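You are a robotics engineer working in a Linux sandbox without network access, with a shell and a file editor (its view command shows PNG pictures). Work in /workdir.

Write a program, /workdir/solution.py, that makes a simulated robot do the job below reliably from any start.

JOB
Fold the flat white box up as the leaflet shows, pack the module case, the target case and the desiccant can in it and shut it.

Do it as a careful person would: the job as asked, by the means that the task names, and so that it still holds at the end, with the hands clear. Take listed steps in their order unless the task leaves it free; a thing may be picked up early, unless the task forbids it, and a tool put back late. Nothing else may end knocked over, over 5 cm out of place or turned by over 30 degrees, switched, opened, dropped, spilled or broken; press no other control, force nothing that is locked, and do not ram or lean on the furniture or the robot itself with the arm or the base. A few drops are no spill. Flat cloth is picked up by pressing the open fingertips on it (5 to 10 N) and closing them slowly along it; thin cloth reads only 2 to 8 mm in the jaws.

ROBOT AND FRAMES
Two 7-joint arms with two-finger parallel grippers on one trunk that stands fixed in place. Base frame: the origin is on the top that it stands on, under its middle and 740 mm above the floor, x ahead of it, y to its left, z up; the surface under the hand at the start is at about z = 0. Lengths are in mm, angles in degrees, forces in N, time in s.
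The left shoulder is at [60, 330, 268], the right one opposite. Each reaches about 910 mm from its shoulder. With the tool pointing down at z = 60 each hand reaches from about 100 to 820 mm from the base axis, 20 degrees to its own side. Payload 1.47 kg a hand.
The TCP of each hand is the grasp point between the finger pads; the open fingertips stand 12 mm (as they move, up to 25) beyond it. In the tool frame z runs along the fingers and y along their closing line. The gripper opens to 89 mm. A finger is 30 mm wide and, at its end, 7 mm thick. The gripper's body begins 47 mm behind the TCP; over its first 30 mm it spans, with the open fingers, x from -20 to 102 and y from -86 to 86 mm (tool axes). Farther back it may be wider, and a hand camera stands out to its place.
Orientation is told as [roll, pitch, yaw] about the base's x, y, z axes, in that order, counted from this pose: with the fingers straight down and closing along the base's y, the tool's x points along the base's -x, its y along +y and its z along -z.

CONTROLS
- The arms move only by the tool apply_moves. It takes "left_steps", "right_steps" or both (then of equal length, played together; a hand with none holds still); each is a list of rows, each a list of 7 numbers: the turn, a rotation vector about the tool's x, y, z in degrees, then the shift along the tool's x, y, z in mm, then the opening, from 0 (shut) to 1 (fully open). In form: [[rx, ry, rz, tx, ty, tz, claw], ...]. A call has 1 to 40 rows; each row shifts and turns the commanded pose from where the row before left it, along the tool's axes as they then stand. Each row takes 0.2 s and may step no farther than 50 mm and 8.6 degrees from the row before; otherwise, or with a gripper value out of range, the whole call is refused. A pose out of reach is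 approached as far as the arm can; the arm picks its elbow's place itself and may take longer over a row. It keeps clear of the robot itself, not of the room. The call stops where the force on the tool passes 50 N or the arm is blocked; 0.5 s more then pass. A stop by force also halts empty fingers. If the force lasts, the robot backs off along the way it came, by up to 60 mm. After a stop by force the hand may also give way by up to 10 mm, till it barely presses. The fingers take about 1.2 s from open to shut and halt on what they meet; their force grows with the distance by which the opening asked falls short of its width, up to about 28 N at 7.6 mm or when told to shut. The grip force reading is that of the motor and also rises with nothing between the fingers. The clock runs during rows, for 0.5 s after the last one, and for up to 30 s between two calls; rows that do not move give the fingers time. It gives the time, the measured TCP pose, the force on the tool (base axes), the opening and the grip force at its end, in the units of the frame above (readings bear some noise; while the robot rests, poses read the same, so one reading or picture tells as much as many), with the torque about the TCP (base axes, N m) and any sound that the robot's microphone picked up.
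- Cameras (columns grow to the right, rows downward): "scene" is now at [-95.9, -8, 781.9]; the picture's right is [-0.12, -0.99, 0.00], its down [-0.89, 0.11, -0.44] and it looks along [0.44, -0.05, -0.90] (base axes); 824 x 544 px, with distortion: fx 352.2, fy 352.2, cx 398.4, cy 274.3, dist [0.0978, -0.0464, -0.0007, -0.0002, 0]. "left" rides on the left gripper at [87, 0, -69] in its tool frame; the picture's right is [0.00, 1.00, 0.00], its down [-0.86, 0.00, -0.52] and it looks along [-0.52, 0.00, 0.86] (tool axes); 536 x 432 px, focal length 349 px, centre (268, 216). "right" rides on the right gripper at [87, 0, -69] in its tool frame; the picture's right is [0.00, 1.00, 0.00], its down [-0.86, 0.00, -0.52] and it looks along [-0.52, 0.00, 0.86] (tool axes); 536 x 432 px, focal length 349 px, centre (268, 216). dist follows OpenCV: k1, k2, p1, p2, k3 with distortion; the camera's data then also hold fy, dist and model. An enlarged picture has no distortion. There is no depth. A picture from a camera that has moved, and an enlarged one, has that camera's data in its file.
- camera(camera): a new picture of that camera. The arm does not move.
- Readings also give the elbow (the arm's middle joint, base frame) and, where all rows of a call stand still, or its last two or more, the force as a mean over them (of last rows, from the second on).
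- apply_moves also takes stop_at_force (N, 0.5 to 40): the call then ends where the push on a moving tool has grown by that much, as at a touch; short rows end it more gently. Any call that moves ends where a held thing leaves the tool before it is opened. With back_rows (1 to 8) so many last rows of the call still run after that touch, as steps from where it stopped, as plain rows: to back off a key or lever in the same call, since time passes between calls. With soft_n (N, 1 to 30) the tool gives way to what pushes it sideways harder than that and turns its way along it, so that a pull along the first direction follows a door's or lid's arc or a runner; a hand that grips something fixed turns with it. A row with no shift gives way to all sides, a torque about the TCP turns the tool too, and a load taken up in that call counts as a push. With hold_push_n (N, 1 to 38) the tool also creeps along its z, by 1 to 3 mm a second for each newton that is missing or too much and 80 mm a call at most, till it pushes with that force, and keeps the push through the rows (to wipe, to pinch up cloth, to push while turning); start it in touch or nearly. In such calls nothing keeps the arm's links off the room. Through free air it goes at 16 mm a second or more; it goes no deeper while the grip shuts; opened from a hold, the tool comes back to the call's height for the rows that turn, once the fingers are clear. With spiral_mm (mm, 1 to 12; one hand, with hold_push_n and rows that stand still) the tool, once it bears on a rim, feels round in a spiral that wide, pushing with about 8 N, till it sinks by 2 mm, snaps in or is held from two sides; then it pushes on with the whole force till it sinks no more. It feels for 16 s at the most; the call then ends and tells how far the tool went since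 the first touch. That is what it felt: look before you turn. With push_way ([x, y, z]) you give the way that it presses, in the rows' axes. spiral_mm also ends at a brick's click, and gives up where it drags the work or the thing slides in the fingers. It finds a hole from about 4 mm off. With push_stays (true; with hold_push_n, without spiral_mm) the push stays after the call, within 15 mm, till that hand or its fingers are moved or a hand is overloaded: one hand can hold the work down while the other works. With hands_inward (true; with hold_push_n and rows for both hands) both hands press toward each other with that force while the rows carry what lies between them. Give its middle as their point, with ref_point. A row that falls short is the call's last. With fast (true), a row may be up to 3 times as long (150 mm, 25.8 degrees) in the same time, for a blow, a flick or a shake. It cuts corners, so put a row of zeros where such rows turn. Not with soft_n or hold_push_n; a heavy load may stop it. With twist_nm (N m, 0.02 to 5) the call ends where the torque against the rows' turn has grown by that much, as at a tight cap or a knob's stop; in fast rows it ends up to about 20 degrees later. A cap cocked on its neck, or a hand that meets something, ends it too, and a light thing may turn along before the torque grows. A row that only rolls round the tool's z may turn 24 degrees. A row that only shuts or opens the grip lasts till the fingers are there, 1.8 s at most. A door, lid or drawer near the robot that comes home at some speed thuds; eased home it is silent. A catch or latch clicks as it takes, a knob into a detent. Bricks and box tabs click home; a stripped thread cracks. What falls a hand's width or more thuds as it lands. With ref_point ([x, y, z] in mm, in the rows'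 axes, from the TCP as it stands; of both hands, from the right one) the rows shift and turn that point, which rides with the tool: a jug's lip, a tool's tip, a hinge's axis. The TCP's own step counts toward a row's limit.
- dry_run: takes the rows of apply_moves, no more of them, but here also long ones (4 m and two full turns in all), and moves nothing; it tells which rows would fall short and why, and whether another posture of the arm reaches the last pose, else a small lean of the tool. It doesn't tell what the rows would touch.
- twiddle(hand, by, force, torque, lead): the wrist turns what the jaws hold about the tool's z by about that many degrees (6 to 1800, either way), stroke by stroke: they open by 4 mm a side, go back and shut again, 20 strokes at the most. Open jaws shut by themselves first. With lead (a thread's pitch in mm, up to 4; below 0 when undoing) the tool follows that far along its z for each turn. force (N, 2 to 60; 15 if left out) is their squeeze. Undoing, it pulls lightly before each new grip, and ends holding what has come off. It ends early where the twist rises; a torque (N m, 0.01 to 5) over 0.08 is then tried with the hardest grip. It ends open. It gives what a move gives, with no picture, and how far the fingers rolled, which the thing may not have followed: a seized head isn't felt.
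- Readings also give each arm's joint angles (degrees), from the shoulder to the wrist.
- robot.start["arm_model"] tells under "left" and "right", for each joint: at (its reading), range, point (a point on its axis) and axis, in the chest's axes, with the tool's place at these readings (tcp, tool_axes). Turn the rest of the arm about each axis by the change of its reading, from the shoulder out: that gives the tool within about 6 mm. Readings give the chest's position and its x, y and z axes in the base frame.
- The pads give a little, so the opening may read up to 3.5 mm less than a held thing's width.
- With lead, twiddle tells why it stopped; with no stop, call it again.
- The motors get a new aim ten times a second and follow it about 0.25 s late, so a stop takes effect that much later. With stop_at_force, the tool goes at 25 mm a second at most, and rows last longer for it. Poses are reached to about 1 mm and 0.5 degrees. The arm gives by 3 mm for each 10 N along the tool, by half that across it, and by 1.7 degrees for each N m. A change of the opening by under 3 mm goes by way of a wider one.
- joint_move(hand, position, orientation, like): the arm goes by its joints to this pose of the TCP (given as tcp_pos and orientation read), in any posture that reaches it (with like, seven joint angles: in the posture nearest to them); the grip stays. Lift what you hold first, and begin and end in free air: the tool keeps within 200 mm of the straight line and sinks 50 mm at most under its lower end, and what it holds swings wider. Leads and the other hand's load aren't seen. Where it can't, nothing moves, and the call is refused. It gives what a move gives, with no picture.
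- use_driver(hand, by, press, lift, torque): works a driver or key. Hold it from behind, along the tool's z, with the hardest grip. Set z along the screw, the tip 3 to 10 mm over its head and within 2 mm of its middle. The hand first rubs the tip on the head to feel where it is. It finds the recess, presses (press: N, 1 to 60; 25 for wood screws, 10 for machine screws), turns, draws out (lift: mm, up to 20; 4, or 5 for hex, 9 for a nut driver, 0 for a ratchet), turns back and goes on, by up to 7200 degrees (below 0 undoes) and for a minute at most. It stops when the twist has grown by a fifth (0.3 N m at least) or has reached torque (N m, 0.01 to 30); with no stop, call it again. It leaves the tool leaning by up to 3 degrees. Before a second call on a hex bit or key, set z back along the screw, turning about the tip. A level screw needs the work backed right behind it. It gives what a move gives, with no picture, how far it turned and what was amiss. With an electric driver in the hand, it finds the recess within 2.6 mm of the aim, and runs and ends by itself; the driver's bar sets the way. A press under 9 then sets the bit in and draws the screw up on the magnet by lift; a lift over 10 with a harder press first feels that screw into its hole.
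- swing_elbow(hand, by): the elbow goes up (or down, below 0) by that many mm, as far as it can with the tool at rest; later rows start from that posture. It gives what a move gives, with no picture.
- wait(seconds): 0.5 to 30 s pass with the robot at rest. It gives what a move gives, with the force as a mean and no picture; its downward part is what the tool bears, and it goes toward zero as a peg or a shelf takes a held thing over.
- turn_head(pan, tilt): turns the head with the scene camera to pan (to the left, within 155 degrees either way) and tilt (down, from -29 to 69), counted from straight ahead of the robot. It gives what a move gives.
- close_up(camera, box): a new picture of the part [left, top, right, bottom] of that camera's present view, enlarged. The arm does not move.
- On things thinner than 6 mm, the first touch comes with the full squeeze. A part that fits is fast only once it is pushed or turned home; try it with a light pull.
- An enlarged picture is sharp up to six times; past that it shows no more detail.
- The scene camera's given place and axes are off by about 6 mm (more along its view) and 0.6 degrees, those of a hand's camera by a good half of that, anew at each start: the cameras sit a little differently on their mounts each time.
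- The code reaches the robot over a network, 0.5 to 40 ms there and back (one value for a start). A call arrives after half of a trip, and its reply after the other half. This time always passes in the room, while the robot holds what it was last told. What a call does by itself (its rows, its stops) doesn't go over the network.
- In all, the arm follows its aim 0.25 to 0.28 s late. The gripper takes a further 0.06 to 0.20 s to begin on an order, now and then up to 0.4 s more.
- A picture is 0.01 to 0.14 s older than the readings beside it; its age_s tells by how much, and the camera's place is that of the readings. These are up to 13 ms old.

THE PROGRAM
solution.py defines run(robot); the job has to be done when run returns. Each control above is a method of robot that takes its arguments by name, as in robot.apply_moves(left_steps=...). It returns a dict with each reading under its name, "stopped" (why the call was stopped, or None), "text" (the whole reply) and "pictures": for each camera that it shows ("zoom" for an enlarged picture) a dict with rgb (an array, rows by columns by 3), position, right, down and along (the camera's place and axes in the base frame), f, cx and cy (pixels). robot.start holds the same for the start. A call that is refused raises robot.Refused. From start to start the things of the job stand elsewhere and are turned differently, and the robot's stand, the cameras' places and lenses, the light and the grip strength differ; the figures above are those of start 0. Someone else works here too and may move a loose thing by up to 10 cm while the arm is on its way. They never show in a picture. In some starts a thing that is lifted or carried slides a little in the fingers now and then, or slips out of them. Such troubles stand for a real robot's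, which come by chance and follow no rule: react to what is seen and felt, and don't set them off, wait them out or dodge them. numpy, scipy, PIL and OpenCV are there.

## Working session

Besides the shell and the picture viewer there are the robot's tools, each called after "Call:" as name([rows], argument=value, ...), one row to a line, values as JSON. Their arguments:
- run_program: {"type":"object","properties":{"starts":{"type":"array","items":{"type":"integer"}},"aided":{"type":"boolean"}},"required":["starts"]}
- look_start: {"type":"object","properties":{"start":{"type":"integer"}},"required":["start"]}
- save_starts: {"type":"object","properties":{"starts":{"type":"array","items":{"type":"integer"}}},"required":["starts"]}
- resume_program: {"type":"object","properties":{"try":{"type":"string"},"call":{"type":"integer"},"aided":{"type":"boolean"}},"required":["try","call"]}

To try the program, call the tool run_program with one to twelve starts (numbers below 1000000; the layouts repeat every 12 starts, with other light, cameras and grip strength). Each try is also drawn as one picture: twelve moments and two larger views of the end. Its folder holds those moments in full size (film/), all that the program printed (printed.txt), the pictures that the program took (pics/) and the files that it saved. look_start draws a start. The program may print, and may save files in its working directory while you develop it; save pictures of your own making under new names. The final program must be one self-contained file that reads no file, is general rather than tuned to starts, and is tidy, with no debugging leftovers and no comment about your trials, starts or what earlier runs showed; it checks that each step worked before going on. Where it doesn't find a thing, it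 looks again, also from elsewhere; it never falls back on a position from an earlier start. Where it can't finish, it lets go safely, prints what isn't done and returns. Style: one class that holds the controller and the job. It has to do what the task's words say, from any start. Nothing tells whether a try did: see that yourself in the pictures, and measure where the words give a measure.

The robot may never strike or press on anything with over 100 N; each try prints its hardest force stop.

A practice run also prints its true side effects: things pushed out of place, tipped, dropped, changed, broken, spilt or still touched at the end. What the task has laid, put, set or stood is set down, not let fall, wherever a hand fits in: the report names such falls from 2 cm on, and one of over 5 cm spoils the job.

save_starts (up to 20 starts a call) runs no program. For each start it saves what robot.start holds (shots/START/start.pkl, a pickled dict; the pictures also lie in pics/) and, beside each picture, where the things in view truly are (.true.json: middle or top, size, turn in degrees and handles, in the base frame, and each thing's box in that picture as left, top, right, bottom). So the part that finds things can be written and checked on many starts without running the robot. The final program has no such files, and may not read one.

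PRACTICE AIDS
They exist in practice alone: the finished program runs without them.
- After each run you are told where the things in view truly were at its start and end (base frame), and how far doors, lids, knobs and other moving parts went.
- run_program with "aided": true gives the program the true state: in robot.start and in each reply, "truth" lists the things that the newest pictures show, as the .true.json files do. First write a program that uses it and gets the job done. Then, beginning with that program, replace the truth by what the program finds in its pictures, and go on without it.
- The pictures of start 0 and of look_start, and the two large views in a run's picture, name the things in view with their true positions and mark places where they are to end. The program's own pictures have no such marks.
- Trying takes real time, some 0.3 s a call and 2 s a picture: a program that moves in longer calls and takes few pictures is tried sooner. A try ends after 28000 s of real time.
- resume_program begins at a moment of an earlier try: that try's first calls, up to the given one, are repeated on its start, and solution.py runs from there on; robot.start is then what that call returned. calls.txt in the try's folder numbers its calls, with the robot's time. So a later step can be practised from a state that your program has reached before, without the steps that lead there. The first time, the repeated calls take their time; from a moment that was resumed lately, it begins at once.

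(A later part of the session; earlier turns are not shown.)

Call:
run_program(starts=[36,37,38,39,40,41,42,43,44,45,46,47], aided=true)

```text
start 36: the program ran to its end; ended at 648 s after 406 calls; force stops 3, the hardest at 50 N; side effects: none; picture: runs/062_start36/film.png
truly, at the start (base frame, mm): flat white box middle [139.0, 170.0, 2.0], turned -176.0 degrees; module case middle [517.0, -288.0, 10.0], turned -38.0 degrees; flat white box inside top [139.0, 168.0, 3.0], turned -176.0 degrees; target case middle [329.0, -383.0, 11.0], turned -169.0 degrees; desiccant can middle [308.0, -312.0, 14.0], turned -43.0 degrees; leaflet middle [448.0, 248.0, 133.0], turned -84.0 degrees; test socket middle [182.0, -779.0, 6.0], turned -84.0 degrees; flat white box left back ear middle [252.0, 77.0, 2.0], turned to 0.0 degrees (shut 90.0, open 0.0); hex key middle [499.0, -152.0, 1.0], turned -78.0 degrees; flat white box left lid wing middle [249.0, -23.0, 2.0], turned to 0.0 degrees (shut 90.0, open 0.0); test socket middle [182.0, -845.0, 6.0], turned -93.0 degrees; flat white box left side middle [245.0, 177.0, 2.0], turned to 0.0 degrees (shut 90.0, open 0.0); flat white box back wall middle [146.0, 69.0, 2.0], turned to -0.0 degrees (shut 90.0, open 0.0); flat white box left front ear middle [238.0, 279.0, 2.0], turned to 0.0 degrees (shut 90.0, open 0.0); flat white box lid middle [153.0, -27.0, 2.0], turned to 0.0 degrees (shut 90.0, open 0.0); flat white box lid flap middle [159.0, -118.0, 2.0], turned to 0.0 degrees (shut 90.0, open 0.0)
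truly, at the end (base frame, mm): flat white box middle [221.0, 21.0, 2.0], turned 0.0 degrees; module case middle [517.0, -288.0, 10.0], turned -38.0 degrees; flat white box inside top [221.0, 23.0, 3.0], turned 0.0 degrees; target case middle [329.0, -383.0, 11.0], turned -169.0 degrees; desiccant can middle [308.0, -312.0, 14.0], turned -43.0 degrees; leaflet middle [448.0, 248.0, 133.0], turned -84.0 degrees; hex key middle [259.0, -212.0, 2.0], turned -104.0 degrees; flat white box lid flap middle [222.0, 310.0, 2.0], turned to 0.0 degrees (shut 90.0, open 0.0); flat white box right lid wing middle [319.0, 221.0, 2.0], turned to 0.0 degrees (shut 90.0, open 0.0); flat white box inner wall middle [220.0, -87.0, 55.0], turned to 1.1 degrees (shut 90.0, open 0.0); flat white box wall top middle [220.0, -88.0, 33.0], turned to 46.8 degrees (shut 90.0, open 0.0); flat white box right front ear middle [288.0, -60.0, 26.0], turned to 82.2 degrees (shut 90.0, open 0.0); flat white box lid middle [222.0, 219.0, 2.0], turned to -0.3 degrees (shut 90.0, open 0.0); flat white box front wall middle [220.0, -74.0, 15.0], turned to 44.8 degrees (shut 90.0, open 0.0); hex key middle [499.0, -152.0, 1.0], turned -78.0 degrees; flat white box right back ear middle [290.0, 103.0, 25.0], turned to 80.7 degrees (shut 90.0, open 0.0)
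truly, parts that move: flat white box left back ear turns from 90 (shut) to 0 (open) degrees: 0 at the start, -4.7 to 151.3 on the way, 88.1 at the end; flat white box left lid wing turns from 90 (shut) to 0 (open) degrees: 0 at the start, 0 to 0 on the way, 0 at the end; flat white box left side turns from 90 (shut) to 0 (open) degrees: 0 at the start, 0 to 136.6 on the way, 77.5 at the end; flat white box back wall turns from 90 (shut) to 0 (open) degrees: -0 at the start, -1.4 to 3.7 on the way, 0.3 at the end; flat white box left front ear turns from 90 (shut) to 0 (open) degrees: 0 at the start, -4.8 to 148.7 on the way, 86.5 at the end; flat white box lid turns from 90 (shut) to 0 (open) degrees: 0 at the start, -0.6 to 0 on the way, -0.3 at the end; flat white box lid flap turns from 90 (shut) to 0 (open) degrees: 0 at the start, 0 to 0 on the way, 0 at the end; flat white box inner wall turns from 90 (shut) to 0 (open) degrees: 0 at the start, -2 to 15.2 on the way, 1.1 at the end
Stopped because the right hand was held up: stopped in row 1 (left hand): the force on the tool passed its limit at 50 N (the readings are from after the stop); the commanded pose is now the measured one. Not done: raising the front wall, locking the front wall, raising the lid, folding the wings and the flap, packing, shutting the box.

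start 37: the program ran to its end; ended at 849 s after 540 calls; force stops 0; side effects: none; picture: runs/062_start37/film.png
truly, at the start (base frame, mm): flat white box middle [175.0, -138.0, 2.0], turned 37.0 degrees; module case middle [255.0, -564.0, 10.0], turned 169.0 degrees; flat white box inside top [174.0, -137.0, 3.0], turned 37.0 degrees; target case middle [280.0, -410.0, 11.0], turned -169.0 degrees; desiccant can middle [579.0, -316.0, 14.0], turned 58.0 degrees; leaflet middle [503.0, -39.0, 133.0], turned -87.0 degrees; flat white box right front ear middle [321.0, -156.0, 2.0], turned to 0.0 degrees (shut 90.0, open 0.0); flat white box right side middle [260.0, -74.0, 2.0], turned to 0.0 degrees (shut 90.0, open 0.0); flat white box right back ear middle [199.0, 6.0, 2.0], turned to 0.0 degrees (shut 90.0, open 0.0); flat white box front wall middle [236.0, -219.0, 2.0], turned to -0.0 degrees (shut 90.0, open 0.0); flat white box wall top middle [250.0, -237.0, 2.0], turned to 0.0 degrees (shut 90.0, open 0.0); flat white box inner wall middle [263.0, -255.0, 2.0], turned to 0.0 degrees (shut 90.0, open 0.0); flat white box back wall middle [114.0, -57.0, 2.0], turned to -0.0 degrees (shut 90.0, open 0.0); flat white box right lid wing middle [132.0, 79.0, 2.0], turned to 0.0 degrees (shut 90.0, open 0.0); test socket middle [100.0, -979.0, 6.0], turned -95.0 degrees; test socket middle [182.0, -979.0, 6.0], turned -84.0 degrees
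truly, at the end (base frame, mm): flat white box middle [260.0, -65.0, 2.0], turned -1.0 degrees; module case middle [255.0, -564.0, 10.0], turned 169.0 degrees; flat white box inside top [260.0, -63.0, 3.0], turned -1.0 degrees; target case middle [280.0, -410.0, 11.0], turned -169.0 degrees; desiccant can middle [579.0, -316.0, 14.0], turned 58.0 degrees; flat white box lid flap middle [265.0, 184.0, 123.0], turned to 1.0 degrees (shut 90.0, open 0.0); flat white box wall top middle [259.0, -143.0, 41.0], turned to 83.4 degrees (shut 90.0, open 0.0); flat white box front wall middle [259.0, -147.0, 21.0], turned to 89.2 degrees (shut 90.0, open 0.0); flat white box inner wall middle [259.0, -140.0, 22.0], turned to 95.5 degrees (shut 90.0, open 0.0); flat white box right side middle [347.0, -67.0, 21.0], turned to 88.4 degrees (shut 90.0, open 0.0); hex key middle [352.0, -382.0, 2.0], turned -115.0 degrees; flat white box right lid wing middle [343.0, 102.0, 83.0], turned to 102.7 degrees (shut 90.0, open 0.0); flat white box lid middle [264.0, 110.0, 70.0], turned to -0.7 degrees (shut 90.0, open 0.0); flat white box left side middle [173.0, -63.0, 21.0], turned to 88.4 degrees (shut 90.0, open 0.0); leaflet middle [503.0, -39.0, 133.0], turned -87.0 degrees; flat white box right back ear middle [327.0, 15.0, 21.0], turned to 83.1 degrees (shut 90.0, open 0.0)
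truly, parts that move: flat white box right front ear turns from 90 (shut) to 0 (open) degrees: 0 at the start, -0.7 to 142.9 on the way, 89.5 at the end; flat white box right side turns from 90 (shut) to 0 (open) degrees: 0 at the start, 0 to 134.5 on the way, 88.4 at the end; flat white box right back ear turns from 90 (shut) to 0 (open) degrees: 0 at the start, -0.6 to 143.2 on the way, 83.1 at the end; flat white box front wall turns from 90 (shut) to 0 (open) degrees: -0 at the start, -0 to 96.8 on the way, 89.2 at the end; flat white box wall top turns from 90 (shut) to 0 (open) degrees: 0 at the start, 0 to 128.6 on the way, 83.4 at the end; flat white box inner wall turns from 90 (shut) to 0 (open) degrees: 0 at the start, -3.4 to 108.1 on the way, 95.5 at the end; flat white box back wall turns from 90 (shut) to 0 (open) degrees: -0 at the start, -2.6 to 90.6 on the way, 36.5 at the end; flat white box right lid wing turns from 90 (shut) to 0 (open) degrees: 0 at the start, -0.1 to 172 on the way, 102.7 at the end
Stopped because the left hand was held up: the arm fell short. Not done: folding the wings and the flap, packing, shutting the box.

start 38: the program ran to its end; ended at 882 s after 554 calls; force stops 0; side effects: none; picture: runs/062_start38/film.png
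truly, at the start (base frame, mm): flat white box middle [176.0, 149.0, 2.0], turned -161.0 degrees; module case middle [510.0, -83.0, 10.0], turned 142.0 degrees; flat white box inside top [177.0, 148.0, 3.0], turned -161.0 degrees; target case middle [387.0, -248.0, 11.0], turned 95.0 degrees; leaflet middle [491.0, 256.0, 133.0], turned -95.0 degrees; hex key middle [499.0, -152.0, 1.0], turned -78.0 degrees; hex key middle [291.0, -230.0, 2.0], turned -135.0 degrees; flat white box lid flap middle [271.0, -124.0, 2.0], turned to 0.0 degrees (shut 90.0, open 0.0); flat white box left back ear middle [309.0, 89.0, 2.0], turned to 0.0 degrees (shut 90.0, open 0.0); flat white box left lid wing middle [333.0, -8.0, 2.0], turned to 0.0 degrees (shut 90.0, open 0.0); flat white box left side middle [276.0, 184.0, 2.0], turned to 0.0 degrees (shut 90.0, open 0.0); flat white box lid middle [241.0, -37.0, 2.0], turned to 0.0 degrees (shut 90.0, open 0.0); flat white box back wall middle [209.0, 54.0, 2.0], turned to -0.0 degrees (shut 90.0, open 0.0); flat white box left front ear middle [243.0, 281.0, 2.0], turned to 0.0 degrees (shut 90.0, open 0.0); flat white box right lid wing middle [150.0, -71.0, 2.0], turned to 0.0 degrees (shut 90.0, open 0.0); flat white box front wall middle [143.0, 245.0, 2.0], turned to -0.0 degrees (shut 90.0, open 0.0)
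truly, at the end (base frame, mm): flat white box middle [257.0, -68.0, 2.0], turned 0.0 degrees; module case middle [510.0, -83.0, 10.0], turned 142.0 degrees; flat white box inside top [257.0, -66.0, 3.0], turned 0.0 degrees; target case middle [387.0, -248.0, 11.0], turned 95.0 degrees; desiccant can middle [256.0, -283.0, 14.0], turned 160.0 degrees; flat white box wall top middle [257.0, -147.0, 41.0], turned to 84.5 degrees (shut 90.0, open 0.0); flat white box lid flap middle [258.0, 180.0, 124.0], turned to 1.0 degrees (shut 90.0, open 0.0); hex key middle [291.0, -230.0, 2.0], turned -135.0 degrees; flat white box front wall middle [257.0, -150.0, 21.0], turned to 89.2 degrees (shut 90.0, open 0.0); flat white box inner wall middle [257.0, -143.0, 22.0], turned to 94.4 degrees (shut 90.0, open 0.0); leaflet middle [491.0, 256.0, 133.0], turned -95.0 degrees; flat white box right side middle [344.0, -68.0, 21.0], turned to 88.5 degrees (shut 90.0, open 0.0); flat white box right lid wing middle [348.0, 101.0, 81.0], turned to 55.9 degrees (shut 90.0, open 0.0); hex key middle [499.0, -152.0, 1.0], turned -78.0 degrees; flat white box lid middle [257.0, 107.0, 70.0], turned to -0.7 degrees (shut 90.0, open 0.0); flat white box left side middle [170.0, -68.0, 21.0], turned to 88.5 degrees (shut 90.0, open 0.0)
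truly, parts that move: flat white box lid flap turns from 90 (shut) to 0 (open) degrees: 0 at the start, 0 to 1.1 on the way, 1 at the end; flat white box left back ear turns from 90 (shut) to 0 (open) degrees: 0 at the start, -6.3 to 145.9 on the way, 84.7 at the end; flat white box left lid wing turns from 90 (shut) to 0 (open) degrees: 0 at the start, 0 to 0.1 on the way, 0.1 at the end; flat white box left side turns from 90 (shut) to 0 (open) degrees: 0 at the start, 0 to 137.3 on the way, 88.5 at the end; flat white box lid turns from 90 (shut) to 0 (open) degrees: 0 at the start, -3.5 to 9.9 on the way, -0.7 at the end; flat white box back wall turns from 90 (shut) to 0 (open) degrees: -0 at the start, -1.7 to 90.6 on the way, 36.8 at the end; flat white box left front ear turns from 90 (shut) to 0 (open) degrees: 0 at the start, -6.3 to 148.6 on the way, 89.5 at the end; flat white box right lid wing turns from 90 (shut) to 0 (open) degrees: 0 at the start, 0 to 133.9 on the way, 55.9 at the end
Stopped because the left hand was held up: the arm fell short. Not done: folding the wings and the flap, packing, shutting the box.

start 39: the program ran to its end; ended at 871 s after 544 calls; force stops 0; side effects: none; picture: runs/062_start39/film.png
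truly, at the start (base frame, mm): flat white box middle [214.0, -83.0, 2.0], turned 35.0 degrees; module case middle [507.0, -382.0, 12.0], turned -86.0 degrees; flat white box inside top [213.0, -81.0, 3.0], turned 35.0 degrees; target case middle [227.0, -336.0, 13.0], turned -117.0 degrees; leaflet middle [498.0, 105.0, 133.0], turned -82.0 degrees; test socket middle [182.0, -879.0, 6.0], turned -84.0 degrees; test socket middle [100.0, -879.0, 6.0], turned -95.0 degrees; flat white box right front ear middle [360.0, -106.0, 2.0], turned to 0.0 degrees (shut 90.0, open 0.0); test socket middle [182.0, -945.0, 6.0], turned -93.0 degrees; flat white box right side middle [301.0, -22.0, 2.0], turned to 0.0 degrees (shut 90.0, open 0.0); test socket middle [100.0, -945.0, 6.0], turned -86.0 degrees; flat white box right back ear middle [243.0, 60.0, 2.0], turned to 0.0 degrees (shut 90.0, open 0.0); flat white box front wall middle [272.0, -166.0, 2.0], turned to -0.0 degrees (shut 90.0, open 0.0); flat white box wall top middle [285.0, -185.0, 2.0], turned to 0.0 degrees (shut 90.0, open 0.0); flat white box inner wall middle [298.0, -203.0, 2.0], turned to 0.0 degrees (shut 90.0, open 0.0)
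truly, at the end (base frame, mm): flat white box middle [258.0, -65.0, 2.0], turned -1.0 degrees; module case middle [507.0, -382.0, 12.0], turned -86.0 degrees; flat white box inside top [258.0, -63.0, 3.0], turned -1.0 degrees; target case middle [227.0, -336.0, 13.0], turned -117.0 degrees; flat white box lid flap middle [264.0, 184.0, 124.0], turned to 0.9 degrees (shut 90.0, open 0.0); flat white box wall top middle [257.0, -143.0, 41.0], turned to 85.1 degrees (shut 90.0, open 0.0); flat white box front wall middle [257.0, -147.0, 21.0], turned to 89.2 degrees (shut 90.0, open 0.0); flat white box inner wall middle [257.0, -139.0, 22.0], turned to 93.8 degrees (shut 90.0, open 0.0); hex key middle [259.0, -312.0, 2.0], turned -104.0 degrees; flat white box right side middle [345.0, -67.0, 21.0], turned to 88.8 degrees (shut 90.0, open 0.0); flat white box right lid wing middle [356.0, 105.0, 78.0], turned to 37.1 degrees (shut 90.0, open 0.0); flat white box lid middle [262.0, 110.0, 70.0], turned to -0.7 degrees (shut 90.0, open 0.0); flat white box left side middle [171.0, -63.0, 21.0], turned to 88.6 degrees (shut 90.0, open 0.0); flat white box right back ear middle [325.0, 14.0, 21.0], turned to 83.8 degrees (shut 90.0, open 0.0); flat white box left lid wing middle [166.0, 114.0, 71.0], turned to 0.3 degrees (shut 90.0, open 0.0); leaflet middle [498.0, 105.0, 133.0], turned -82.0 degrees
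truly, parts that move: flat white box right front ear turns from 90 (shut) to 0 (open) degrees: 0 at the start, -5.3 to 144.9 on the way, 89.5 at the end; flat white box right side turns from 90 (shut) to 0 (open) degrees: 0 at the start, 0 to 136.8 on the way, 88.8 at the end; flat white box right back ear turns from 90 (shut) to 0 (open) degrees: 0 at the start, -5.3 to 144 on the way, 83.8 at the end; flat white box front wall turns from 90 (shut) to 0 (open) degrees: -0 at the start, -0.1 to 93.8 on the way, 89.2 at the end; flat white box wall top turns from 90 (shut) to 0 (open) degrees: 0 at the start, 0 to 127 on the way, 85.1 at the end; flat white box inner wall turns from 90 (shut) to 0 (open) degrees: 0 at the start, -3.2 to 109 on the way, 93.8 at the end; flat white box right lid wing turns from 90 (shut) to 0 (open) degrees: 0 at the start, 0 to 135.1 on the way, 37.1 at the end; flat white box left front ear turns from 90 (shut) to 0 (open) degrees: 0 at the start, -4.4 to 143.6 on the way, 89.5 at the end
Stopped because the left hand was held up: the arm fell short. Not done: folding the wings and the flap, packing, shutting the box.

start 40: the program ran to its end; ended at 1026 s after 640 calls; force stops 0; side effects: none; picture: runs/062_start40/film.png
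truly, at the start (base frame, mm): flat white box middle [159.0, 160.0, 2.0], turned 18.0 degrees; module case middle [597.0, -381.0, 10.0], turned 93.0 degrees; flat white box inside top [159.0, 162.0, 3.0], turned 18.0 degrees; target case middle [461.0, -285.0, 13.0], turned -125.0 degrees; desiccant can middle [459.0, -372.0, 14.0], turned 17.0 degrees; leaflet middle [514.0, 75.0, 133.0], turned -95.0 degrees; hex key middle [478.0, -217.0, 1.0], turned -100.0 degrees; flat white box right front ear middle [291.0, 95.0, 2.0], turned to 0.0 degrees (shut 90.0, open 0.0); hex key middle [259.0, -312.0, 2.0], turned -104.0 degrees; flat white box inner wall middle [204.0, 20.0, 2.0], turned to 0.0 degrees (shut 90.0, open 0.0); flat white box right side middle [260.0, 192.0, 2.0], turned to 0.0 degrees (shut 90.0, open 0.0); flat white box wall top middle [197.0, 42.0, 2.0], turned to 0.0 degrees (shut 90.0, open 0.0); flat white box front wall middle [190.0, 64.0, 2.0], turned to -0.0 degrees (shut 90.0, open 0.0); flat white box right back ear middle [230.0, 288.0, 2.0], turned to 0.0 degrees (shut 90.0, open 0.0); flat white box left front ear middle [89.0, 30.0, 2.0], turned to 0.0 degrees (shut 90.0, open 0.0)
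truly, at the end (base frame, mm): flat white box middle [265.0, -70.0, 2.0], turned -3.0 degrees; module case middle [597.0, -381.0, 10.0], turned 93.0 degrees; flat white box inside top [265.0, -68.0, 3.0], turned -3.0 degrees; target case middle [461.0, -285.0, 13.0], turned -125.0 degrees; flat white box lid flap middle [277.0, 179.0, 124.0], turned to 0.9 degrees (shut 90.0, open 0.0); flat white box wall top middle [260.0, -148.0, 41.0], turned to 82.5 degrees (shut 90.0, open 0.0); flat white box front wall middle [260.0, -151.0, 21.0], turned to 89.3 degrees (shut 90.0, open 0.0); flat white box inner wall middle [261.0, -144.0, 22.0], turned to 96.3 degrees (shut 90.0, open 0.0); flat white box right side middle [351.0, -74.0, 21.0], turned to 88.4 degrees (shut 90.0, open 0.0); hex key middle [259.0, -312.0, 2.0], turned -104.0 degrees; hex key middle [478.0, -217.0, 1.0], turned -100.0 degrees; flat white box lid middle [274.0, 105.0, 70.0], turned to -0.7 degrees (shut 90.0, open 0.0); flat white box right lid wing middle [352.0, 94.0, 83.0], turned to 102.7 degrees (shut 90.0, open 0.0); flat white box left side middle [178.0, -65.0, 21.0], turned to 88.4 degrees (shut 90.0, open 0.0); flat white box right back ear middle [334.0, 8.0, 21.0], turned to 82.7 degrees (shut 90.0, open 0.0); flat white box left lid wing middle [177.0, 112.0, 71.0], turned to 0.1 degrees (shut 90.0, open 0.0)
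truly, parts that move: flat white box right front ear turns from 90 (shut) to 0 (open) degrees: 0 at the start, -8.8 to 139.9 on the way, 89.5 at the end; flat white box inner wall turns from 90 (shut) to 0 (open) degrees: 0 at the start, -3.1 to 109 on the way, 96.3 at the end; flat white box right side turns from 90 (shut) to 0 (open) degrees: 0 at the start, -0.1 to 138.5 on the way, 88.4 at the end; flat white box wall top turns from 90 (shut) to 0 (open) degrees: 0 at the start, 0 to 116.6 on the way, 82.5 at the end; flat white box front wall turns from 90 (shut) to 0 (open) degrees: -0 at the start, -0.1 to 98.1 on the way, 89.3 at the end; flat white box right back ear turns from 90 (shut) to 0 (open) degrees: 0 at the start, -8.8 to 142.2 on the way, 82.7 at the end; flat white box left front ear turns from 90 (shut) to 0 (open) degrees: 0 at the start, 0 to 148.1 on the way, 89.5 at the end; flat white box right lid wing turns from 90 (shut) to 0 (open) degrees: 0 at the start, -0.2 to 172 on the way, 102.7 at the end
Stopped because the left hand was held up: the arm fell short. Not done: folding the wings and the flap, packing, shutting the box.

start 41: the program ran to its end; ended at 910 s after 570 calls; force stops 0; side effects: none; picture: runs/062_start41/film.png
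truly, at the start (base frame, mm): flat white box middle [151.0, 62.0, 2.0], turned 4.0 degrees; module case middle [413.0, -608.0, 10.0], turned -53.0 degrees; flat white box inside top [151.0, 63.0, 3.0], turned 4.0 degrees; target case middle [367.0, -454.0, 11.0], turned -54.0 degrees; desiccant can middle [248.0, -412.0, 16.0], turned 45.0 degrees; leaflet middle [507.0, 48.0, 133.0], turned -96.0 degrees; hex key middle [259.0, -412.0, 2.0], turned -104.0 degrees; hex key middle [499.0, -352.0, 1.0], turned -78.0 degrees; flat white box inner wall middle [162.0, -85.0, 2.0], turned to 0.0 degrees (shut 90.0, open 0.0); flat white box wall top middle [160.0, -62.0, 2.0], turned to 0.0 degrees (shut 90.0, open 0.0); flat white box front wall middle [158.0, -39.0, 2.0], turned to -0.0 degrees (shut 90.0, open 0.0); flat white box right back ear middle [249.0, 170.0, 2.0], turned to 0.0 degrees (shut 90.0, open 0.0)
truly, at the end (base frame, mm): flat white box middle [257.0, -64.0, 2.0], turned -1.0 degrees; module case middle [413.0, -608.0, 10.0], turned -53.0 degrees; flat white box inside top [257.0, -62.0, 3.0], turned -1.0 degrees; target case middle [367.0, -454.0, 11.0], turned -54.0 degrees; desiccant can middle [248.0, -412.0, 16.0], turned 45.0 degrees; flat white box lid flap middle [262.0, 185.0, 124.0], turned to 0.9 degrees (shut 90.0, open 0.0); flat white box wall top middle [255.0, -143.0, 41.0], turned to 85.0 degrees (shut 90.0, open 0.0); flat white box front wall middle [255.0, -146.0, 21.0], turned to 89.2 degrees (shut 90.0, open 0.0); flat white box inner wall middle [255.0, -139.0, 22.0], turned to 93.9 degrees (shut 90.0, open 0.0); flat white box right side middle [344.0, -66.0, 21.0], turned to 88.5 degrees (shut 90.0, open 0.0); flat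 white box right lid wing middle [340.0, 103.0, 83.0], turned to 100.4 degrees (shut 90.0, open 0.0); flat white box lid middle [260.0, 111.0, 70.0], turned to -0.7 degrees (shut 90.0, open 0.0); flat white box left side middle [170.0, -62.0, 21.0], turned to 88.5 degrees (shut 90.0, open 0.0); hex key middle [259.0, -412.0, 2.0], turned -104.0 degrees; flat white box right back ear middle [323.0, 16.0, 21.0], turned to 82.9 degrees (shut 90.0, open 0.0); hex key middle [499.0, -352.0, 1.0], turned -78.0 degrees
truly, parts that move: flat white box inner wall turns from 90 (shut) to 0 (open) degrees: 0 at the start, -8.2 to 108.7 on the way, 93.9 at the end; flat white box wall top turns from 90 (shut) to 0 (open) degrees: 0 at the start, 0 to 129.4 on the way, 85 at the end; flat white box front wall turns from 90 (shut) to 0 (open) degrees: -0 at the start, -0.1 to 95 on the way, 89.2 at the end; flat white box right back ear turns from 90 (shut) to 0 (open) degrees: 0 at the start, -2.5 to 142.4 on the way, 82.9 at the end; flat white box right lid wing turns from 90 (shut) to 0 (open) degrees: 0 at the start, 0 to 172 on the way, 100.4 at the end; flat white box lid flap turns from 90 (shut) to 0 (open) degrees: 0 at the start, 0 to 1 on the way, 0.9 at the end; flat white box lid turns from 90 (shut) to 0 (open) degrees: 0 at the start, -3.5 to 9.9 on the way, -0.7 at the end; flat white box back wall turns from 90 (shut) to 0 (open) degrees: -0 at the start, -2.1 to 90.6 on the way, 36.8 at the end
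Stopped because the left hand was held up: the arm fell short. Not done: folding the wings and the flap, packing, shutting the box.

start 42: the program ran to its end; ended at 900 s after 560 calls; force stops 0; side effects: none; picture: runs/062_start42/film.png
truly, at the start (base frame, mm): flat white box middle [132.0, 174.0, 2.0], turned -7.0 degrees; module case middle [563.0, -504.0, 10.0], turned -82.0 degrees; flat white box inside top [132.0, 176.0, 3.0], turned -7.0 degrees; target case middle [432.0, -289.0, 11.0], turned 116.0 degrees; desiccant can middle [315.0, -497.0, 14.0], turned -151.0 degrees; leaflet middle [498.0, 17.0, 133.0], turned -89.0 degrees; hex key middle [499.0, -352.0, 1.0], turned -78.0 degrees; hex key middle [259.0, -412.0, 2.0], turned -104.0 degrees
truly, at the end (base frame, mm): flat white box middle [259.0, -64.0, 2.0], turned -3.0 degrees; module case middle [563.0, -504.0, 10.0], turned -82.0 degrees; flat white box inside top [259.0, -63.0, 3.0], turned -3.0 degrees; target case middle [432.0, -289.0, 11.0], turned 116.0 degrees; desiccant can middle [315.0, -497.0, 14.0], turned -151.0 degrees; flat white box lid flap middle [272.0, 184.0, 124.0], turned to 1.0 degrees (shut 90.0, open 0.0); flat white box wall top middle [255.0, -143.0, 41.0], turned to 83.8 degrees (shut 90.0, open 0.0); flat white box front wall middle [255.0, -146.0, 21.0], turned to 89.2 degrees (shut 90.0, open 0.0); flat white box inner wall middle [255.0, -139.0, 22.0], turned to 95.1 degrees (shut 90.0, open 0.0); flat white box right side middle [346.0, -69.0, 21.0], turned to 88.5 degrees (shut 90.0, open 0.0); flat white box right lid wing middle [347.0, 100.0, 83.0], turned to 102.8 degrees (shut 90.0, open 0.0); flat white box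 lid middle [268.0, 111.0, 70.0], turned to -0.7 degrees (shut 90.0, open 0.0); flat white box left side middle [172.0, -60.0, 21.0], turned to 88.5 degrees (shut 90.0, open 0.0); hex key middle [259.0, -412.0, 2.0], turned -104.0 degrees; flat white box left lid wing middle [172.0, 118.0, 71.0], turned to 0.1 degrees (shut 90.0, open 0.0); flat white box right back ear middle [328.0, 13.0, 21.0], turned to 83.2 degrees (shut 90.0, open 0.0)
truly, parts that move: flat white box lid turns from 90 (shut) to 0 (open) degrees: 0 at the start, -3.3 to 9.9 on the way, -0.7 at the end; flat white box lid flap turns from 90 (shut) to 0 (open) degrees: 0 at the start, 0 to 1 on the way, 1 at the end; flat white box back wall turns from 90 (shut) to 0 (open) degrees: -0 at the start, -2.2 to 90.5 on the way, 36.7 at the end; flat white box right side turns from 90 (shut) to 0 (open) degrees: 0 at the start, 0 to 135.8 on the way, 88.5 at the end; flat white box inner wall turns from 90 (shut) to 0 (open) degrees: 0 at the start, -6.9 to 108.7 on the way, 95.1 at the end; flat white box right front ear turns from 90 (shut) to 0 (open) degrees: 0 at the start, -3.2 to 137.5 on the way, 89.5 at the end; flat white box wall top turns from 90 (shut) to 0 (open) degrees: 0 at the start, 0 to 123.8 on the way, 83.8 at the end; flat white box front wall turns from 90 (shut) to 0 (open) degrees: -0 at the start, -0.1 to 98.4 on the way, 89.2 at the end
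Stopped because the left hand was held up: the arm fell short. Not done: folding the wings and the flap, packing, shutting the box.

start 43: the program ran to its end; ended at 883 s after 552 calls; force stops 0; side effects: none; picture: runs/062_start43/film.png
truly, at the start (base frame, mm): flat white box middle [215.0, 29.0, 2.0], turned 167.0 degrees; module case middle [398.0, -433.0, 10.0], turned 74.0 degrees; flat white box inside top [214.0, 27.0, 3.0], turned 167.0 degrees; target case middle [289.0, -375.0, 11.0], turned -14.0 degrees; desiccant can middle [332.0, -224.0, 14.0], turned -134.0 degrees; leaflet middle [504.0, -22.0, 133.0], turned -93.0 degrees; hex key middle [499.0, -352.0, 1.0], turned -78.0 degrees; flat white box left back ear middle [296.0, -92.0, 2.0], turned to 0.0 degrees (shut 90.0, open 0.0); flat white box left side middle [318.0, 6.0, 2.0], turned to 0.0 degrees (shut 90.0, open 0.0); hex key middle [259.0, -412.0, 2.0], turned -104.0 degrees; flat white box left lid wing middle [266.0, -187.0, 2.0], turned to 0.0 degrees (shut 90.0, open 0.0); flat white box left front ear middle [340.0, 106.0, 2.0], turned to 0.0 degrees (shut 90.0, open 0.0); flat white box back wall middle [193.0, -70.0, 2.0], turned to -0.0 degrees (shut 90.0, open 0.0); flat white box lid middle [172.0, -164.0, 2.0], turned to 0.0 degrees (shut 90.0, open 0.0); flat white box front wall middle [237.0, 128.0, 2.0], turned to -0.0 degrees (shut 90.0, open 0.0); flat white box wall top middle [242.0, 150.0, 2.0], turned to 0.0 degrees (shut 90.0, open 0.0)
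truly, at the end (base frame, mm): flat white box middle [257.0, -66.0, 2.0], turned -1.0 degrees; module case middle [398.0, -433.0, 10.0], turned 74.0 degrees; flat white box inside top [257.0, -64.0, 3.0], turned -1.0 degrees; target case middle [289.0, -375.0, 11.0], turned -14.0 degrees; desiccant can middle [332.0, -224.0, 14.0], turned -134.0 degrees; flat white box lid flap middle [260.0, 184.0, 123.0], turned to 0.9 degrees (shut 90.0, open 0.0); flat white box wall top middle [257.0, -144.0, 41.0], turned to 83.6 degrees (shut 90.0, open 0.0); flat white box front wall middle [257.0, -147.0, 21.0], turned to 89.2 degrees (shut 90.0, open 0.0); flat white box inner wall middle [257.0, -140.0, 22.0], turned to 95.3 degrees (shut 90.0, open 0.0); flat white box right side middle [345.0, -66.0, 21.0], turned to 88.4 degrees (shut 90.0, open 0.0); flat white box right lid wing middle [339.0, 103.0, 83.0], turned to 100.5 degrees (shut 90.0, open 0.0); flat white box lid middle [259.0, 110.0, 69.0], turned to -0.7 degrees (shut 90.0, open 0.0); flat white box left side middle [170.0, -65.0, 21.0], turned to 88.4 degrees (shut 90.0, open 0.0); hex key middle [259.0, -412.0, 2.0], turned -104.0 degrees; leaflet middle [504.0, -22.0, 133.0], turned -93.0 degrees; flat white box right back ear middle [323.0, 14.0, 21.0], turned to 83.6 degrees (shut 90.0, open 0.0)
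truly, parts that move: flat white box left back ear turns from 90 (shut) to 0 (open) degrees: 0 at the start, -1.7 to 144.4 on the way, 84.1 at the end; flat white box left side turns from 90 (shut) to 0 (open) degrees: 0 at the start, 0 to 135.1 on the way, 88.4 at the end; flat white box left lid wing turns from 90 (shut) to 0 (open) degrees: 0 at the start, 0 to 0 on the way, 0 at the end; flat white box left front ear turns from 90 (shut) to 0 (open) degrees: 0 at the start, -1.8 to 145.3 on the way, 89.5 at the end; flat white box back wall turns from 90 (shut) to 0 (open) degrees: -0 at the start, -1.5 to 90.5 on the way, 36.4 at the end; flat white box lid turns from 90 (shut) to 0 (open) degrees: 0 at the start, -3.6 to 6.7 on the way, -0.7 at the end; flat white box front wall turns from 90 (shut) to 0 (open) degrees: -0 at the start, -0.1 to 94.1 on the way, 89.2 at the end; flat white box wall top turns from 90 (shut) to 0 (open) degrees: 0 at the start, 0 to 129.5 on the way, 83.6 at the end
Stopped because the left hand was held up: the arm fell short. Not done: folding the wings and the flap, packing, shutting the box.

start 44: the program ran to its end; ended at 936 s after 581 calls; force stops 0; side effects: none; picture: runs/062_start44/film.png
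truly, at the start (base frame, mm): flat white box middle [164.0, 176.0, 2.0], turned 174.0 degrees; module case middle [374.0, -217.0, 10.0], turned -60.0 degrees; flat white box inside top [163.0, 174.0, 3.0], turned 174.0 degrees; target case middle [432.0, -399.0, 11.0], turned 115.0 degrees; desiccant can middle [530.0, -240.0, 15.0], turned 120.0 degrees; leaflet middle [498.0, 138.0, 133.0], turned -86.0 degrees; flat white box left side middle [269.0, 165.0, 2.0], turned to 0.0 degrees (shut 90.0, open 0.0); flat white box left back ear middle [259.0, 65.0, 2.0], turned to 0.0 degrees (shut 90.0, open 0.0); flat white box left front ear middle [280.0, 267.0, 2.0], turned to 0.0 degrees (shut 90.0, open 0.0); hex key middle [494.0, -199.0, 1.0], turned -47.0 degrees; flat white box left lid wing middle [239.0, -33.0, 2.0], turned to 0.0 degrees (shut 90.0, open 0.0); flat white box back wall middle [153.0, 75.0, 2.0], turned to -0.0 degrees (shut 90.0, open 0.0); flat white box front wall middle [174.0, 276.0, 2.0], turned to -0.0 degrees (shut 90.0, open 0.0); flat white box wall top middle [176.0, 299.0, 2.0], turned to 0.0 degrees (shut 90.0, open 0.0); flat white box inner wall middle [179.0, 322.0, 2.0], turned to 0.0 degrees (shut 90.0, open 0.0); flat white box lid middle [143.0, -21.0, 2.0], turned to 0.0 degrees (shut 90.0, open 0.0)
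truly, at the end (base frame, mm): flat white box middle [259.0, -65.0, 2.0], turned -2.0 degrees; module case middle [345.0, -252.0, 10.0], turned -64.0 degrees; flat white box inside top [259.0, -64.0, 3.0], turned -2.0 degrees; target case middle [432.0, -399.0, 11.0], turned 115.0 degrees; desiccant can middle [530.0, -240.0, 15.0], turned 120.0 degrees; flat white box lid flap middle [266.0, 183.0, 124.0], turned to 0.9 degrees (shut 90.0, open 0.0); flat white box wall top middle [257.0, -144.0, 41.0], turned to 84.3 degrees (shut 90.0, open 0.0); flat white box front wall middle [257.0, -147.0, 21.0], turned to 89.2 degrees (shut 90.0, open 0.0); flat white box inner wall middle [257.0, -140.0, 22.0], turned to 94.6 degrees (shut 90.0, open 0.0); hex key middle [259.0, -262.0, 2.0], turned -104.0 degrees; flat white box right side middle [346.0, -68.0, 21.0], turned to 88.5 degrees (shut 90.0, open 0.0); hex key middle [494.0, -199.0, 1.0], turned -47.0 degrees; flat white box right lid wing middle [343.0, 101.0, 83.0], turned to 101.5 degrees (shut 90.0, open 0.0); flat white box lid middle [264.0, 110.0, 70.0], turned to -0.7 degrees (shut 90.0, open 0.0); flat white box left side middle [172.0, -63.0, 21.0], turned to 88.5 degrees (shut 90.0, open 0.0); leaflet middle [498.0, 138.0, 133.0], turned -86.0 degrees
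truly, parts that move: flat white box left side turns from 90 (shut) to 0 (open) degrees: 0 at the start, 0 to 135.7 on the way, 88.5 at the end; flat white box left back ear turns from 90 (shut) to 0 (open) degrees: 0 at the start, -2.9 to 146.4 on the way, 85 at the end; flat white box left front ear turns from 90 (shut) to 0 (open) degrees: 0 at the start, -3 to 146.5 on the way, 89.5 at the end; flat white box left lid wing turns from 90 (shut) to 0 (open) degrees: 0 at the start, 0 to 0 on the way, 0 at the end; flat white box back wall turns from 90 (shut) to 0 (open) degrees: -0 at the start, -2.6 to 90.6 on the way, 36.7 at the end; flat white box front wall turns from 90 (shut) to 0 (open) degrees: -0 at the start, -0.1 to 93.7 on the way, 89.2 at the end; flat white box wall top turns from 90 (shut) to 0 (open) degrees: 0 at the start, 0 to 125.5 on the way, 84.3 at the end; flat white box inner wall turns from 90 (shut) to 0 (open) degrees: 0 at the start, -3.1 to 108.7 on the way, 94.6 at the end
Stopped because the left hand was held up: the arm fell short. Not done: folding the wings and the flap, packing, shutting the box.

start 45: the program ran to its end; ended at 310 s after 214 calls; force stops 0; side effects: none; picture: runs/062_start45/film.png
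truly, at the start (base frame, mm): flat white box middle [177.0, 50.0, 2.0], turned 47.0 degrees; module case middle [452.0, -343.0, 10.0], turned 175.0 degrees; flat white box inside top [176.0, 51.0, 3.0], turned 47.0 degrees; target case middle [250.0, -393.0, 11.0], turned 74.0 degrees; desiccant can middle [585.0, -246.0, 14.0], turned 151.0 degrees; hex key middle [499.0, -152.0, 1.0], turned -78.0 degrees; flat white box right front ear middle [324.0, 57.0, 2.0], turned to 0.0 degrees (shut 90.0, open 0.0); leaflet middle [510.0, 189.0, 133.0], turned -91.0 degrees; flat white box inner wall middle [284.0, -51.0, 2.0], turned to 0.0 degrees (shut 90.0, open 0.0); flat white box wall top middle [267.0, -35.0, 2.0], turned to 0.0 degrees (shut 90.0, open 0.0); flat white box front wall middle [251.0, -19.0, 2.0], turned to -0.0 degrees (shut 90.0, open 0.0); flat white box right side middle [250.0, 127.0, 2.0], turned to 0.0 degrees (shut 90.0, open 0.0); hex key middle [259.0, -212.0, 2.0], turned -104.0 degrees; flat white box left front ear middle [179.0, -97.0, 2.0], turned to 0.0 degrees (shut 90.0, open 0.0); flat white box left side middle [104.0, -27.0, 2.0], turned to 0.0 degrees (shut 90.0, open 0.0); flat white box right back ear middle [176.0, 196.0, 2.0], turned to 0.0 degrees (shut 90.0, open 0.0)
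truly, at the end (base frame, mm): flat white box middle [177.0, 51.0, 2.0], turned 47.0 degrees; module case middle [452.0, -343.0, 10.0], turned 175.0 degrees; flat white box inside top [175.0, 52.0, 3.0], turned 47.0 degrees; target case middle [250.0, -393.0, 11.0], turned 74.0 degrees; desiccant can middle [585.0, -246.0, 14.0], turned 151.0 degrees; hex key middle [259.0, -212.0, 2.0], turned -104.0 degrees; flat white box inner wall middle [284.0, -49.0, 2.0], turned to -0.0 degrees (shut 90.0, open 0.0); leaflet middle [510.0, 189.0, 133.0], turned -91.0 degrees; hex key middle [499.0, -152.0, 1.0], turned -78.0 degrees; flat white box left front ear middle [180.0, -96.0, 2.0], turned to 0.1 degrees (shut 90.0, open 0.0); flat white box wall top middle [268.0, -34.0, 2.0], turned to -0.0 degrees (shut 90.0, open 0.0); flat white box right back ear middle [164.0, 185.0, 21.0], turned to -0.9 degrees (shut 90.0, open 0.0); flat white box front wall middle [251.0, -18.0, 2.0], turned to 0.1 degrees (shut 90.0, open 0.0); flat white box right side middle [238.0, 116.0, 21.0], turned to 81.5 degrees (shut 90.0, open 0.0); flat white box right lid wing middle [96.0, 258.0, 2.0], turned to -0.0 degrees (shut 90.0, open 0.0); flat white box right front ear middle [313.0, 47.0, 21.0], turned to -0.9 degrees (shut 90.0, open 0.0)
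truly, parts that move: flat white box right front ear turns from 90 (shut) to 0 (open) degrees: 0 at the start, -6.6 to 0 on the way, -0.9 at the end; flat white box inner wall turns from 90 (shut) to 0 (open) degrees: 0 at the start, 0 to 0 on the way, -0 at the end; flat white box wall top turns from 90 (shut) to 0 (open) degrees: 0 at the start, 0 to 0 on the way, -0 at the end; flat white box front wall turns from 90 (shut) to 0 (open) degrees: -0 at the start, -0 to 0.1 on the way, 0.1 at the end; flat white box right side turns from 90 (shut) to 0 (open) degrees: 0 at the start, 0 to 137.4 on the way, 81.5 at the end; flat white box left front ear turns from 90 (shut) to 0 (open) degrees: 0 at the start, 0 to 0.1 on the way, 0.1 at the end; flat white box left side turns from 90 (shut) to 0 (open) degrees: 0 at the start, 0 to 0.9 on the way, 0.9 at the end; flat white box right back ear turns from 90 (shut) to 0 (open) degrees: 0 at the start, -6.6 to 0 on the way, -0.9 at the end
Stopped because the box was not found. Not done: folding the sides up, folding the ears in, raising the front wall, locking the front wall, raising the lid, folding the wings and the flap, packing, shutting the box.

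start 46: the program ran to its end; ended at 984 s after 617 calls; force stops 0; side effects: none; picture: runs/062_start46/film.png
truly, at the start (base frame, mm): flat white box middle [214.0, 250.0, 2.0], turned 180.0 degrees; module case middle [420.0, -355.0, 10.0], turned -120.0 degrees; flat white box inside top [214.0, 249.0, 3.0], turned 180.0 degrees; target case middle [187.0, -192.0, 11.0], turned 80.0 degrees; desiccant can middle [362.0, 78.0, 14.0], turned 161.0 degrees; leaflet middle [505.0, 130.0, 133.0], turned -93.0 degrees; hex key middle [499.0, -152.0, 1.0], turned -78.0 degrees; flat white box left back ear middle [319.0, 149.0, 2.0], turned to 0.0 degrees (shut 90.0, open 0.0); flat white box left side middle [320.0, 250.0, 2.0], turned to 0.0 degrees (shut 90.0, open 0.0); flat white box left lid wing middle [309.0, 50.0, 2.0], turned to 0.0 degrees (shut 90.0, open 0.0); flat white box back wall middle [213.0, 149.0, 2.0], turned to -0.0 degrees (shut 90.0, open 0.0); flat white box lid middle [213.0, 53.0, 2.0], turned to 0.0 degrees (shut 90.0, open 0.0); flat white box lid flap middle [212.0, -38.0, 2.0], turned to 0.0 degrees (shut 90.0, open 0.0); flat white box left front ear middle [321.0, 352.0, 2.0], turned to 0.0 degrees (shut 90.0, open 0.0); flat white box front wall middle [215.0, 352.0, 2.0], turned to -0.0 degrees (shut 90.0, open 0.0); flat white box right back ear middle [108.0, 151.0, 2.0], turned to 0.0 degrees (shut 90.0, open 0.0)
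truly, at the end (base frame, mm): flat white box middle [255.0, -60.0, 2.0], turned -1.0 degrees; module case middle [420.0, -355.0, 10.0], turned -120.0 degrees; flat white box inside top [255.0, -59.0, 3.0], turned -1.0 degrees; target case middle [319.0, -226.0, 11.0], turned 54.0 degrees; desiccant can middle [397.0, -204.0, 14.0], turned 128.0 degrees; flat white box lid flap middle [257.0, 189.0, 124.0], turned to 0.8 degrees (shut 90.0, open 0.0); flat white box wall top middle [254.0, -139.0, 41.0], turned to 83.4 degrees (shut 90.0, open 0.0); flat white box front wall middle [254.0, -142.0, 21.0], turned to 89.2 degrees (shut 90.0, open 0.0); flat white box inner wall middle [254.0, -135.0, 22.0], turned to 95.4 degrees (shut 90.0, open 0.0); hex key middle [259.0, -212.0, 2.0], turned -104.0 degrees; flat white box right side middle [342.0, -61.0, 21.0], turned to 88.4 degrees (shut 90.0, open 0.0); flat white box right lid wing middle [336.0, 107.0, 83.0], turned to 100.9 degrees (shut 90.0, open 0.0); flat white box lid middle [256.0, 115.0, 70.0], turned to -0.7 degrees (shut 90.0, open 0.0); hex key middle [499.0, -152.0, 1.0], turned -78.0 degrees; flat white box left side middle [167.0, -59.0, 21.0], turned to 88.4 degrees (shut 90.0, open 0.0); leaflet middle [505.0, 130.0, 133.0], turned -93.0 degrees
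truly, parts that move: flat white box left back ear turns from 90 (shut) to 0 (open) degrees: 0 at the start, -5.7 to 148.6 on the way, 86.7 at the end; flat white box left side turns from 90 (shut) to 0 (open) degrees: 0 at the start, -0.1 to 137 on the way, 88.4 at the end; flat white box left lid wing turns from 90 (shut) to 0 (open) degrees: 0 at the start, 0 to 0.1 on the way, 0 at the end; flat white box back wall turns from 90 (shut) to 0 (open) degrees: -0 at the start, -1.5 to 90.6 on the way, 36.7 at the end; flat white box lid turns from 90 (shut) to 0 (open) degrees: 0 at the start, -3.4 to 9.9 on the way, -0.7 at the end; flat white box lid flap turns from 90 (shut) to 0 (open) degrees: 0 at the start, 0 to 1 on the way, 0.8 at the end; flat white box left front ear turns from 90 (shut) to 0 (open) degrees: 0 at the start, -5.7 to 143.4 on the way, 89.5 at the end; flat white box front wall turns from 90 (shut) to 0 (open) degrees: -0 at the start, -0 to 97.4 on the way, 89.2 at the end
Stopped because the left hand was held up: the arm fell short. Not done: folding the wings and the flap, packing, shutting the box.

start 47: the program ran to its end; ended at 1242 s after 793 calls; force stops 0; side effects: none; picture: runs/062_start47/film.png
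truly, at the start (base frame, mm): flat white box middle [194.0, 20.0, 2.0], turned 36.0 degrees; module case middle [460.0, -548.0, 10.0], turned 173.0 degrees; flat white box inside top [193.0, 21.0, 3.0], turned 36.0 degrees; desiccant can middle [473.0, -305.0, 15.0], turned 104.0 degrees; leaflet middle [495.0, -37.0, 133.0], turned -83.0 degrees; flat white box right front ear middle [340.0, 0.0, 2.0], turned to 0.0 degrees (shut 90.0, open 0.0); flat white box inner wall middle [281.0, -98.0, 2.0], turned to 0.0 degrees (shut 90.0, open 0.0); flat white box wall top middle [268.0, -80.0, 2.0], turned to 0.0 degrees (shut 90.0, open 0.0); flat white box front wall middle [255.0, -62.0, 2.0], turned to -0.0 degrees (shut 90.0, open 0.0); hex key middle [499.0, -352.0, 1.0], turned -78.0 degrees; flat white box right side middle [280.0, 83.0, 2.0], turned to 0.0 degrees (shut 90.0, open 0.0); flat white box left front ear middle [170.0, -125.0, 2.0], turned to 0.0 degrees (shut 90.0, open 0.0); flat white box left side middle [109.0, -43.0, 2.0], turned to 0.0 degrees (shut 90.0, open 0.0); flat white box right back ear middle [220.0, 164.0, 2.0], turned to 0.0 degrees (shut 90.0, open 0.0); flat white box back wall middle [134.0, 101.0, 2.0], turned to -0.0 degrees (shut 90.0, open 0.0); flat white box left back ear middle [50.0, 38.0, 2.0], turned to 0.0 degrees (shut 90.0, open 0.0)
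truly, at the end (base frame, mm): flat white box middle [256.0, 0.0, 2.0], turned 0.0 degrees; target case middle [294.0, -19.0, 14.0], turned 90.0 degrees; desiccant can middle [295.0, 42.0, 17.0], turned 125.0 degrees; flat white box wall top middle [256.0, -79.0, 41.0], turned to 85.2 degrees (shut 90.0, open 0.0); flat white box right front ear middle [319.0, -79.0, 21.0], turned to 89.5 degrees (shut 90.0, open 0.0); flat white box front wall middle [256.0, -82.0, 21.0], turned to 89.2 degrees (shut 90.0, open 0.0); flat white box inner wall middle [256.0, -75.0, 22.0], turned to 93.7 degrees (shut 90.0, open 0.0); flat white box lid flap middle [256.0, -71.0, 24.0], turned to 85.8 degrees (shut 90.0, open 0.0); leaflet middle [495.0, -37.0, 133.0], turned -83.0 degrees; flat white box right side middle [343.0, -1.0, 21.0], turned to 89.0 degrees (shut 90.0, open 0.0); flat white box right lid wing middle [335.0, 4.0, 26.0], turned to 102.3 degrees (shut 90.0, open 0.0); flat white box lid middle [256.0, 7.0, 40.0], turned to 93.4 degrees (shut 90.0, open 0.0); hex key middle [499.0, -352.0, 1.0], turned -78.0 degrees; flat white box right back ear middle [321.0, 78.0, 21.0], turned to 89.4 degrees (shut 90.0, open 0.0); flat white box back wall middle [257.0, 82.0, 21.0], turned to 86.9 degrees (shut 90.0, open 0.0); flat white box left lid wing middle [177.0, 5.0, 26.0], turned to 100.4 degrees (shut 90.0, open 0.0)
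truly, parts that move: flat white box right front ear turns from 90 (shut) to 0 (open) degrees: 0 at the start, -9.7 to 142.3 on the way, 89.5 at the end; flat white box inner wall turns from 90 (shut) to 0 (open) degrees: 0 at the start, -2.1 to 108.8 on the way, 93.7 at the end; flat white box wall top turns from 90 (shut) to 0 (open) degrees: 0 at the start, 0 to 126.7 on the way, 85.2 at the end; flat white box front wall turns from 90 (shut) to 0 (open) degrees: -0 at the start, -0.1 to 96.9 on the way, 89.2 at the end; flat white box right side turns from 90 (shut) to 0 (open) degrees: 0 at the start, 0 to 138.9 on the way, 89 at the end; flat white box left front ear turns from 90 (shut) to 0 (open) degrees: 0 at the start, -0.4 to 148.7 on the way, 89.5 at the end; flat white box left side turns from 90 (shut) to 0 (open) degrees: 0 at the start, 0 to 134.3 on the way, 89 at the end; flat white box right back ear turns from 90 (shut) to 0 (open) degrees: 0 at the start, -9.7 to 141.9 on the way, 89.4 at the end
The box is folded, packed and shut.
```

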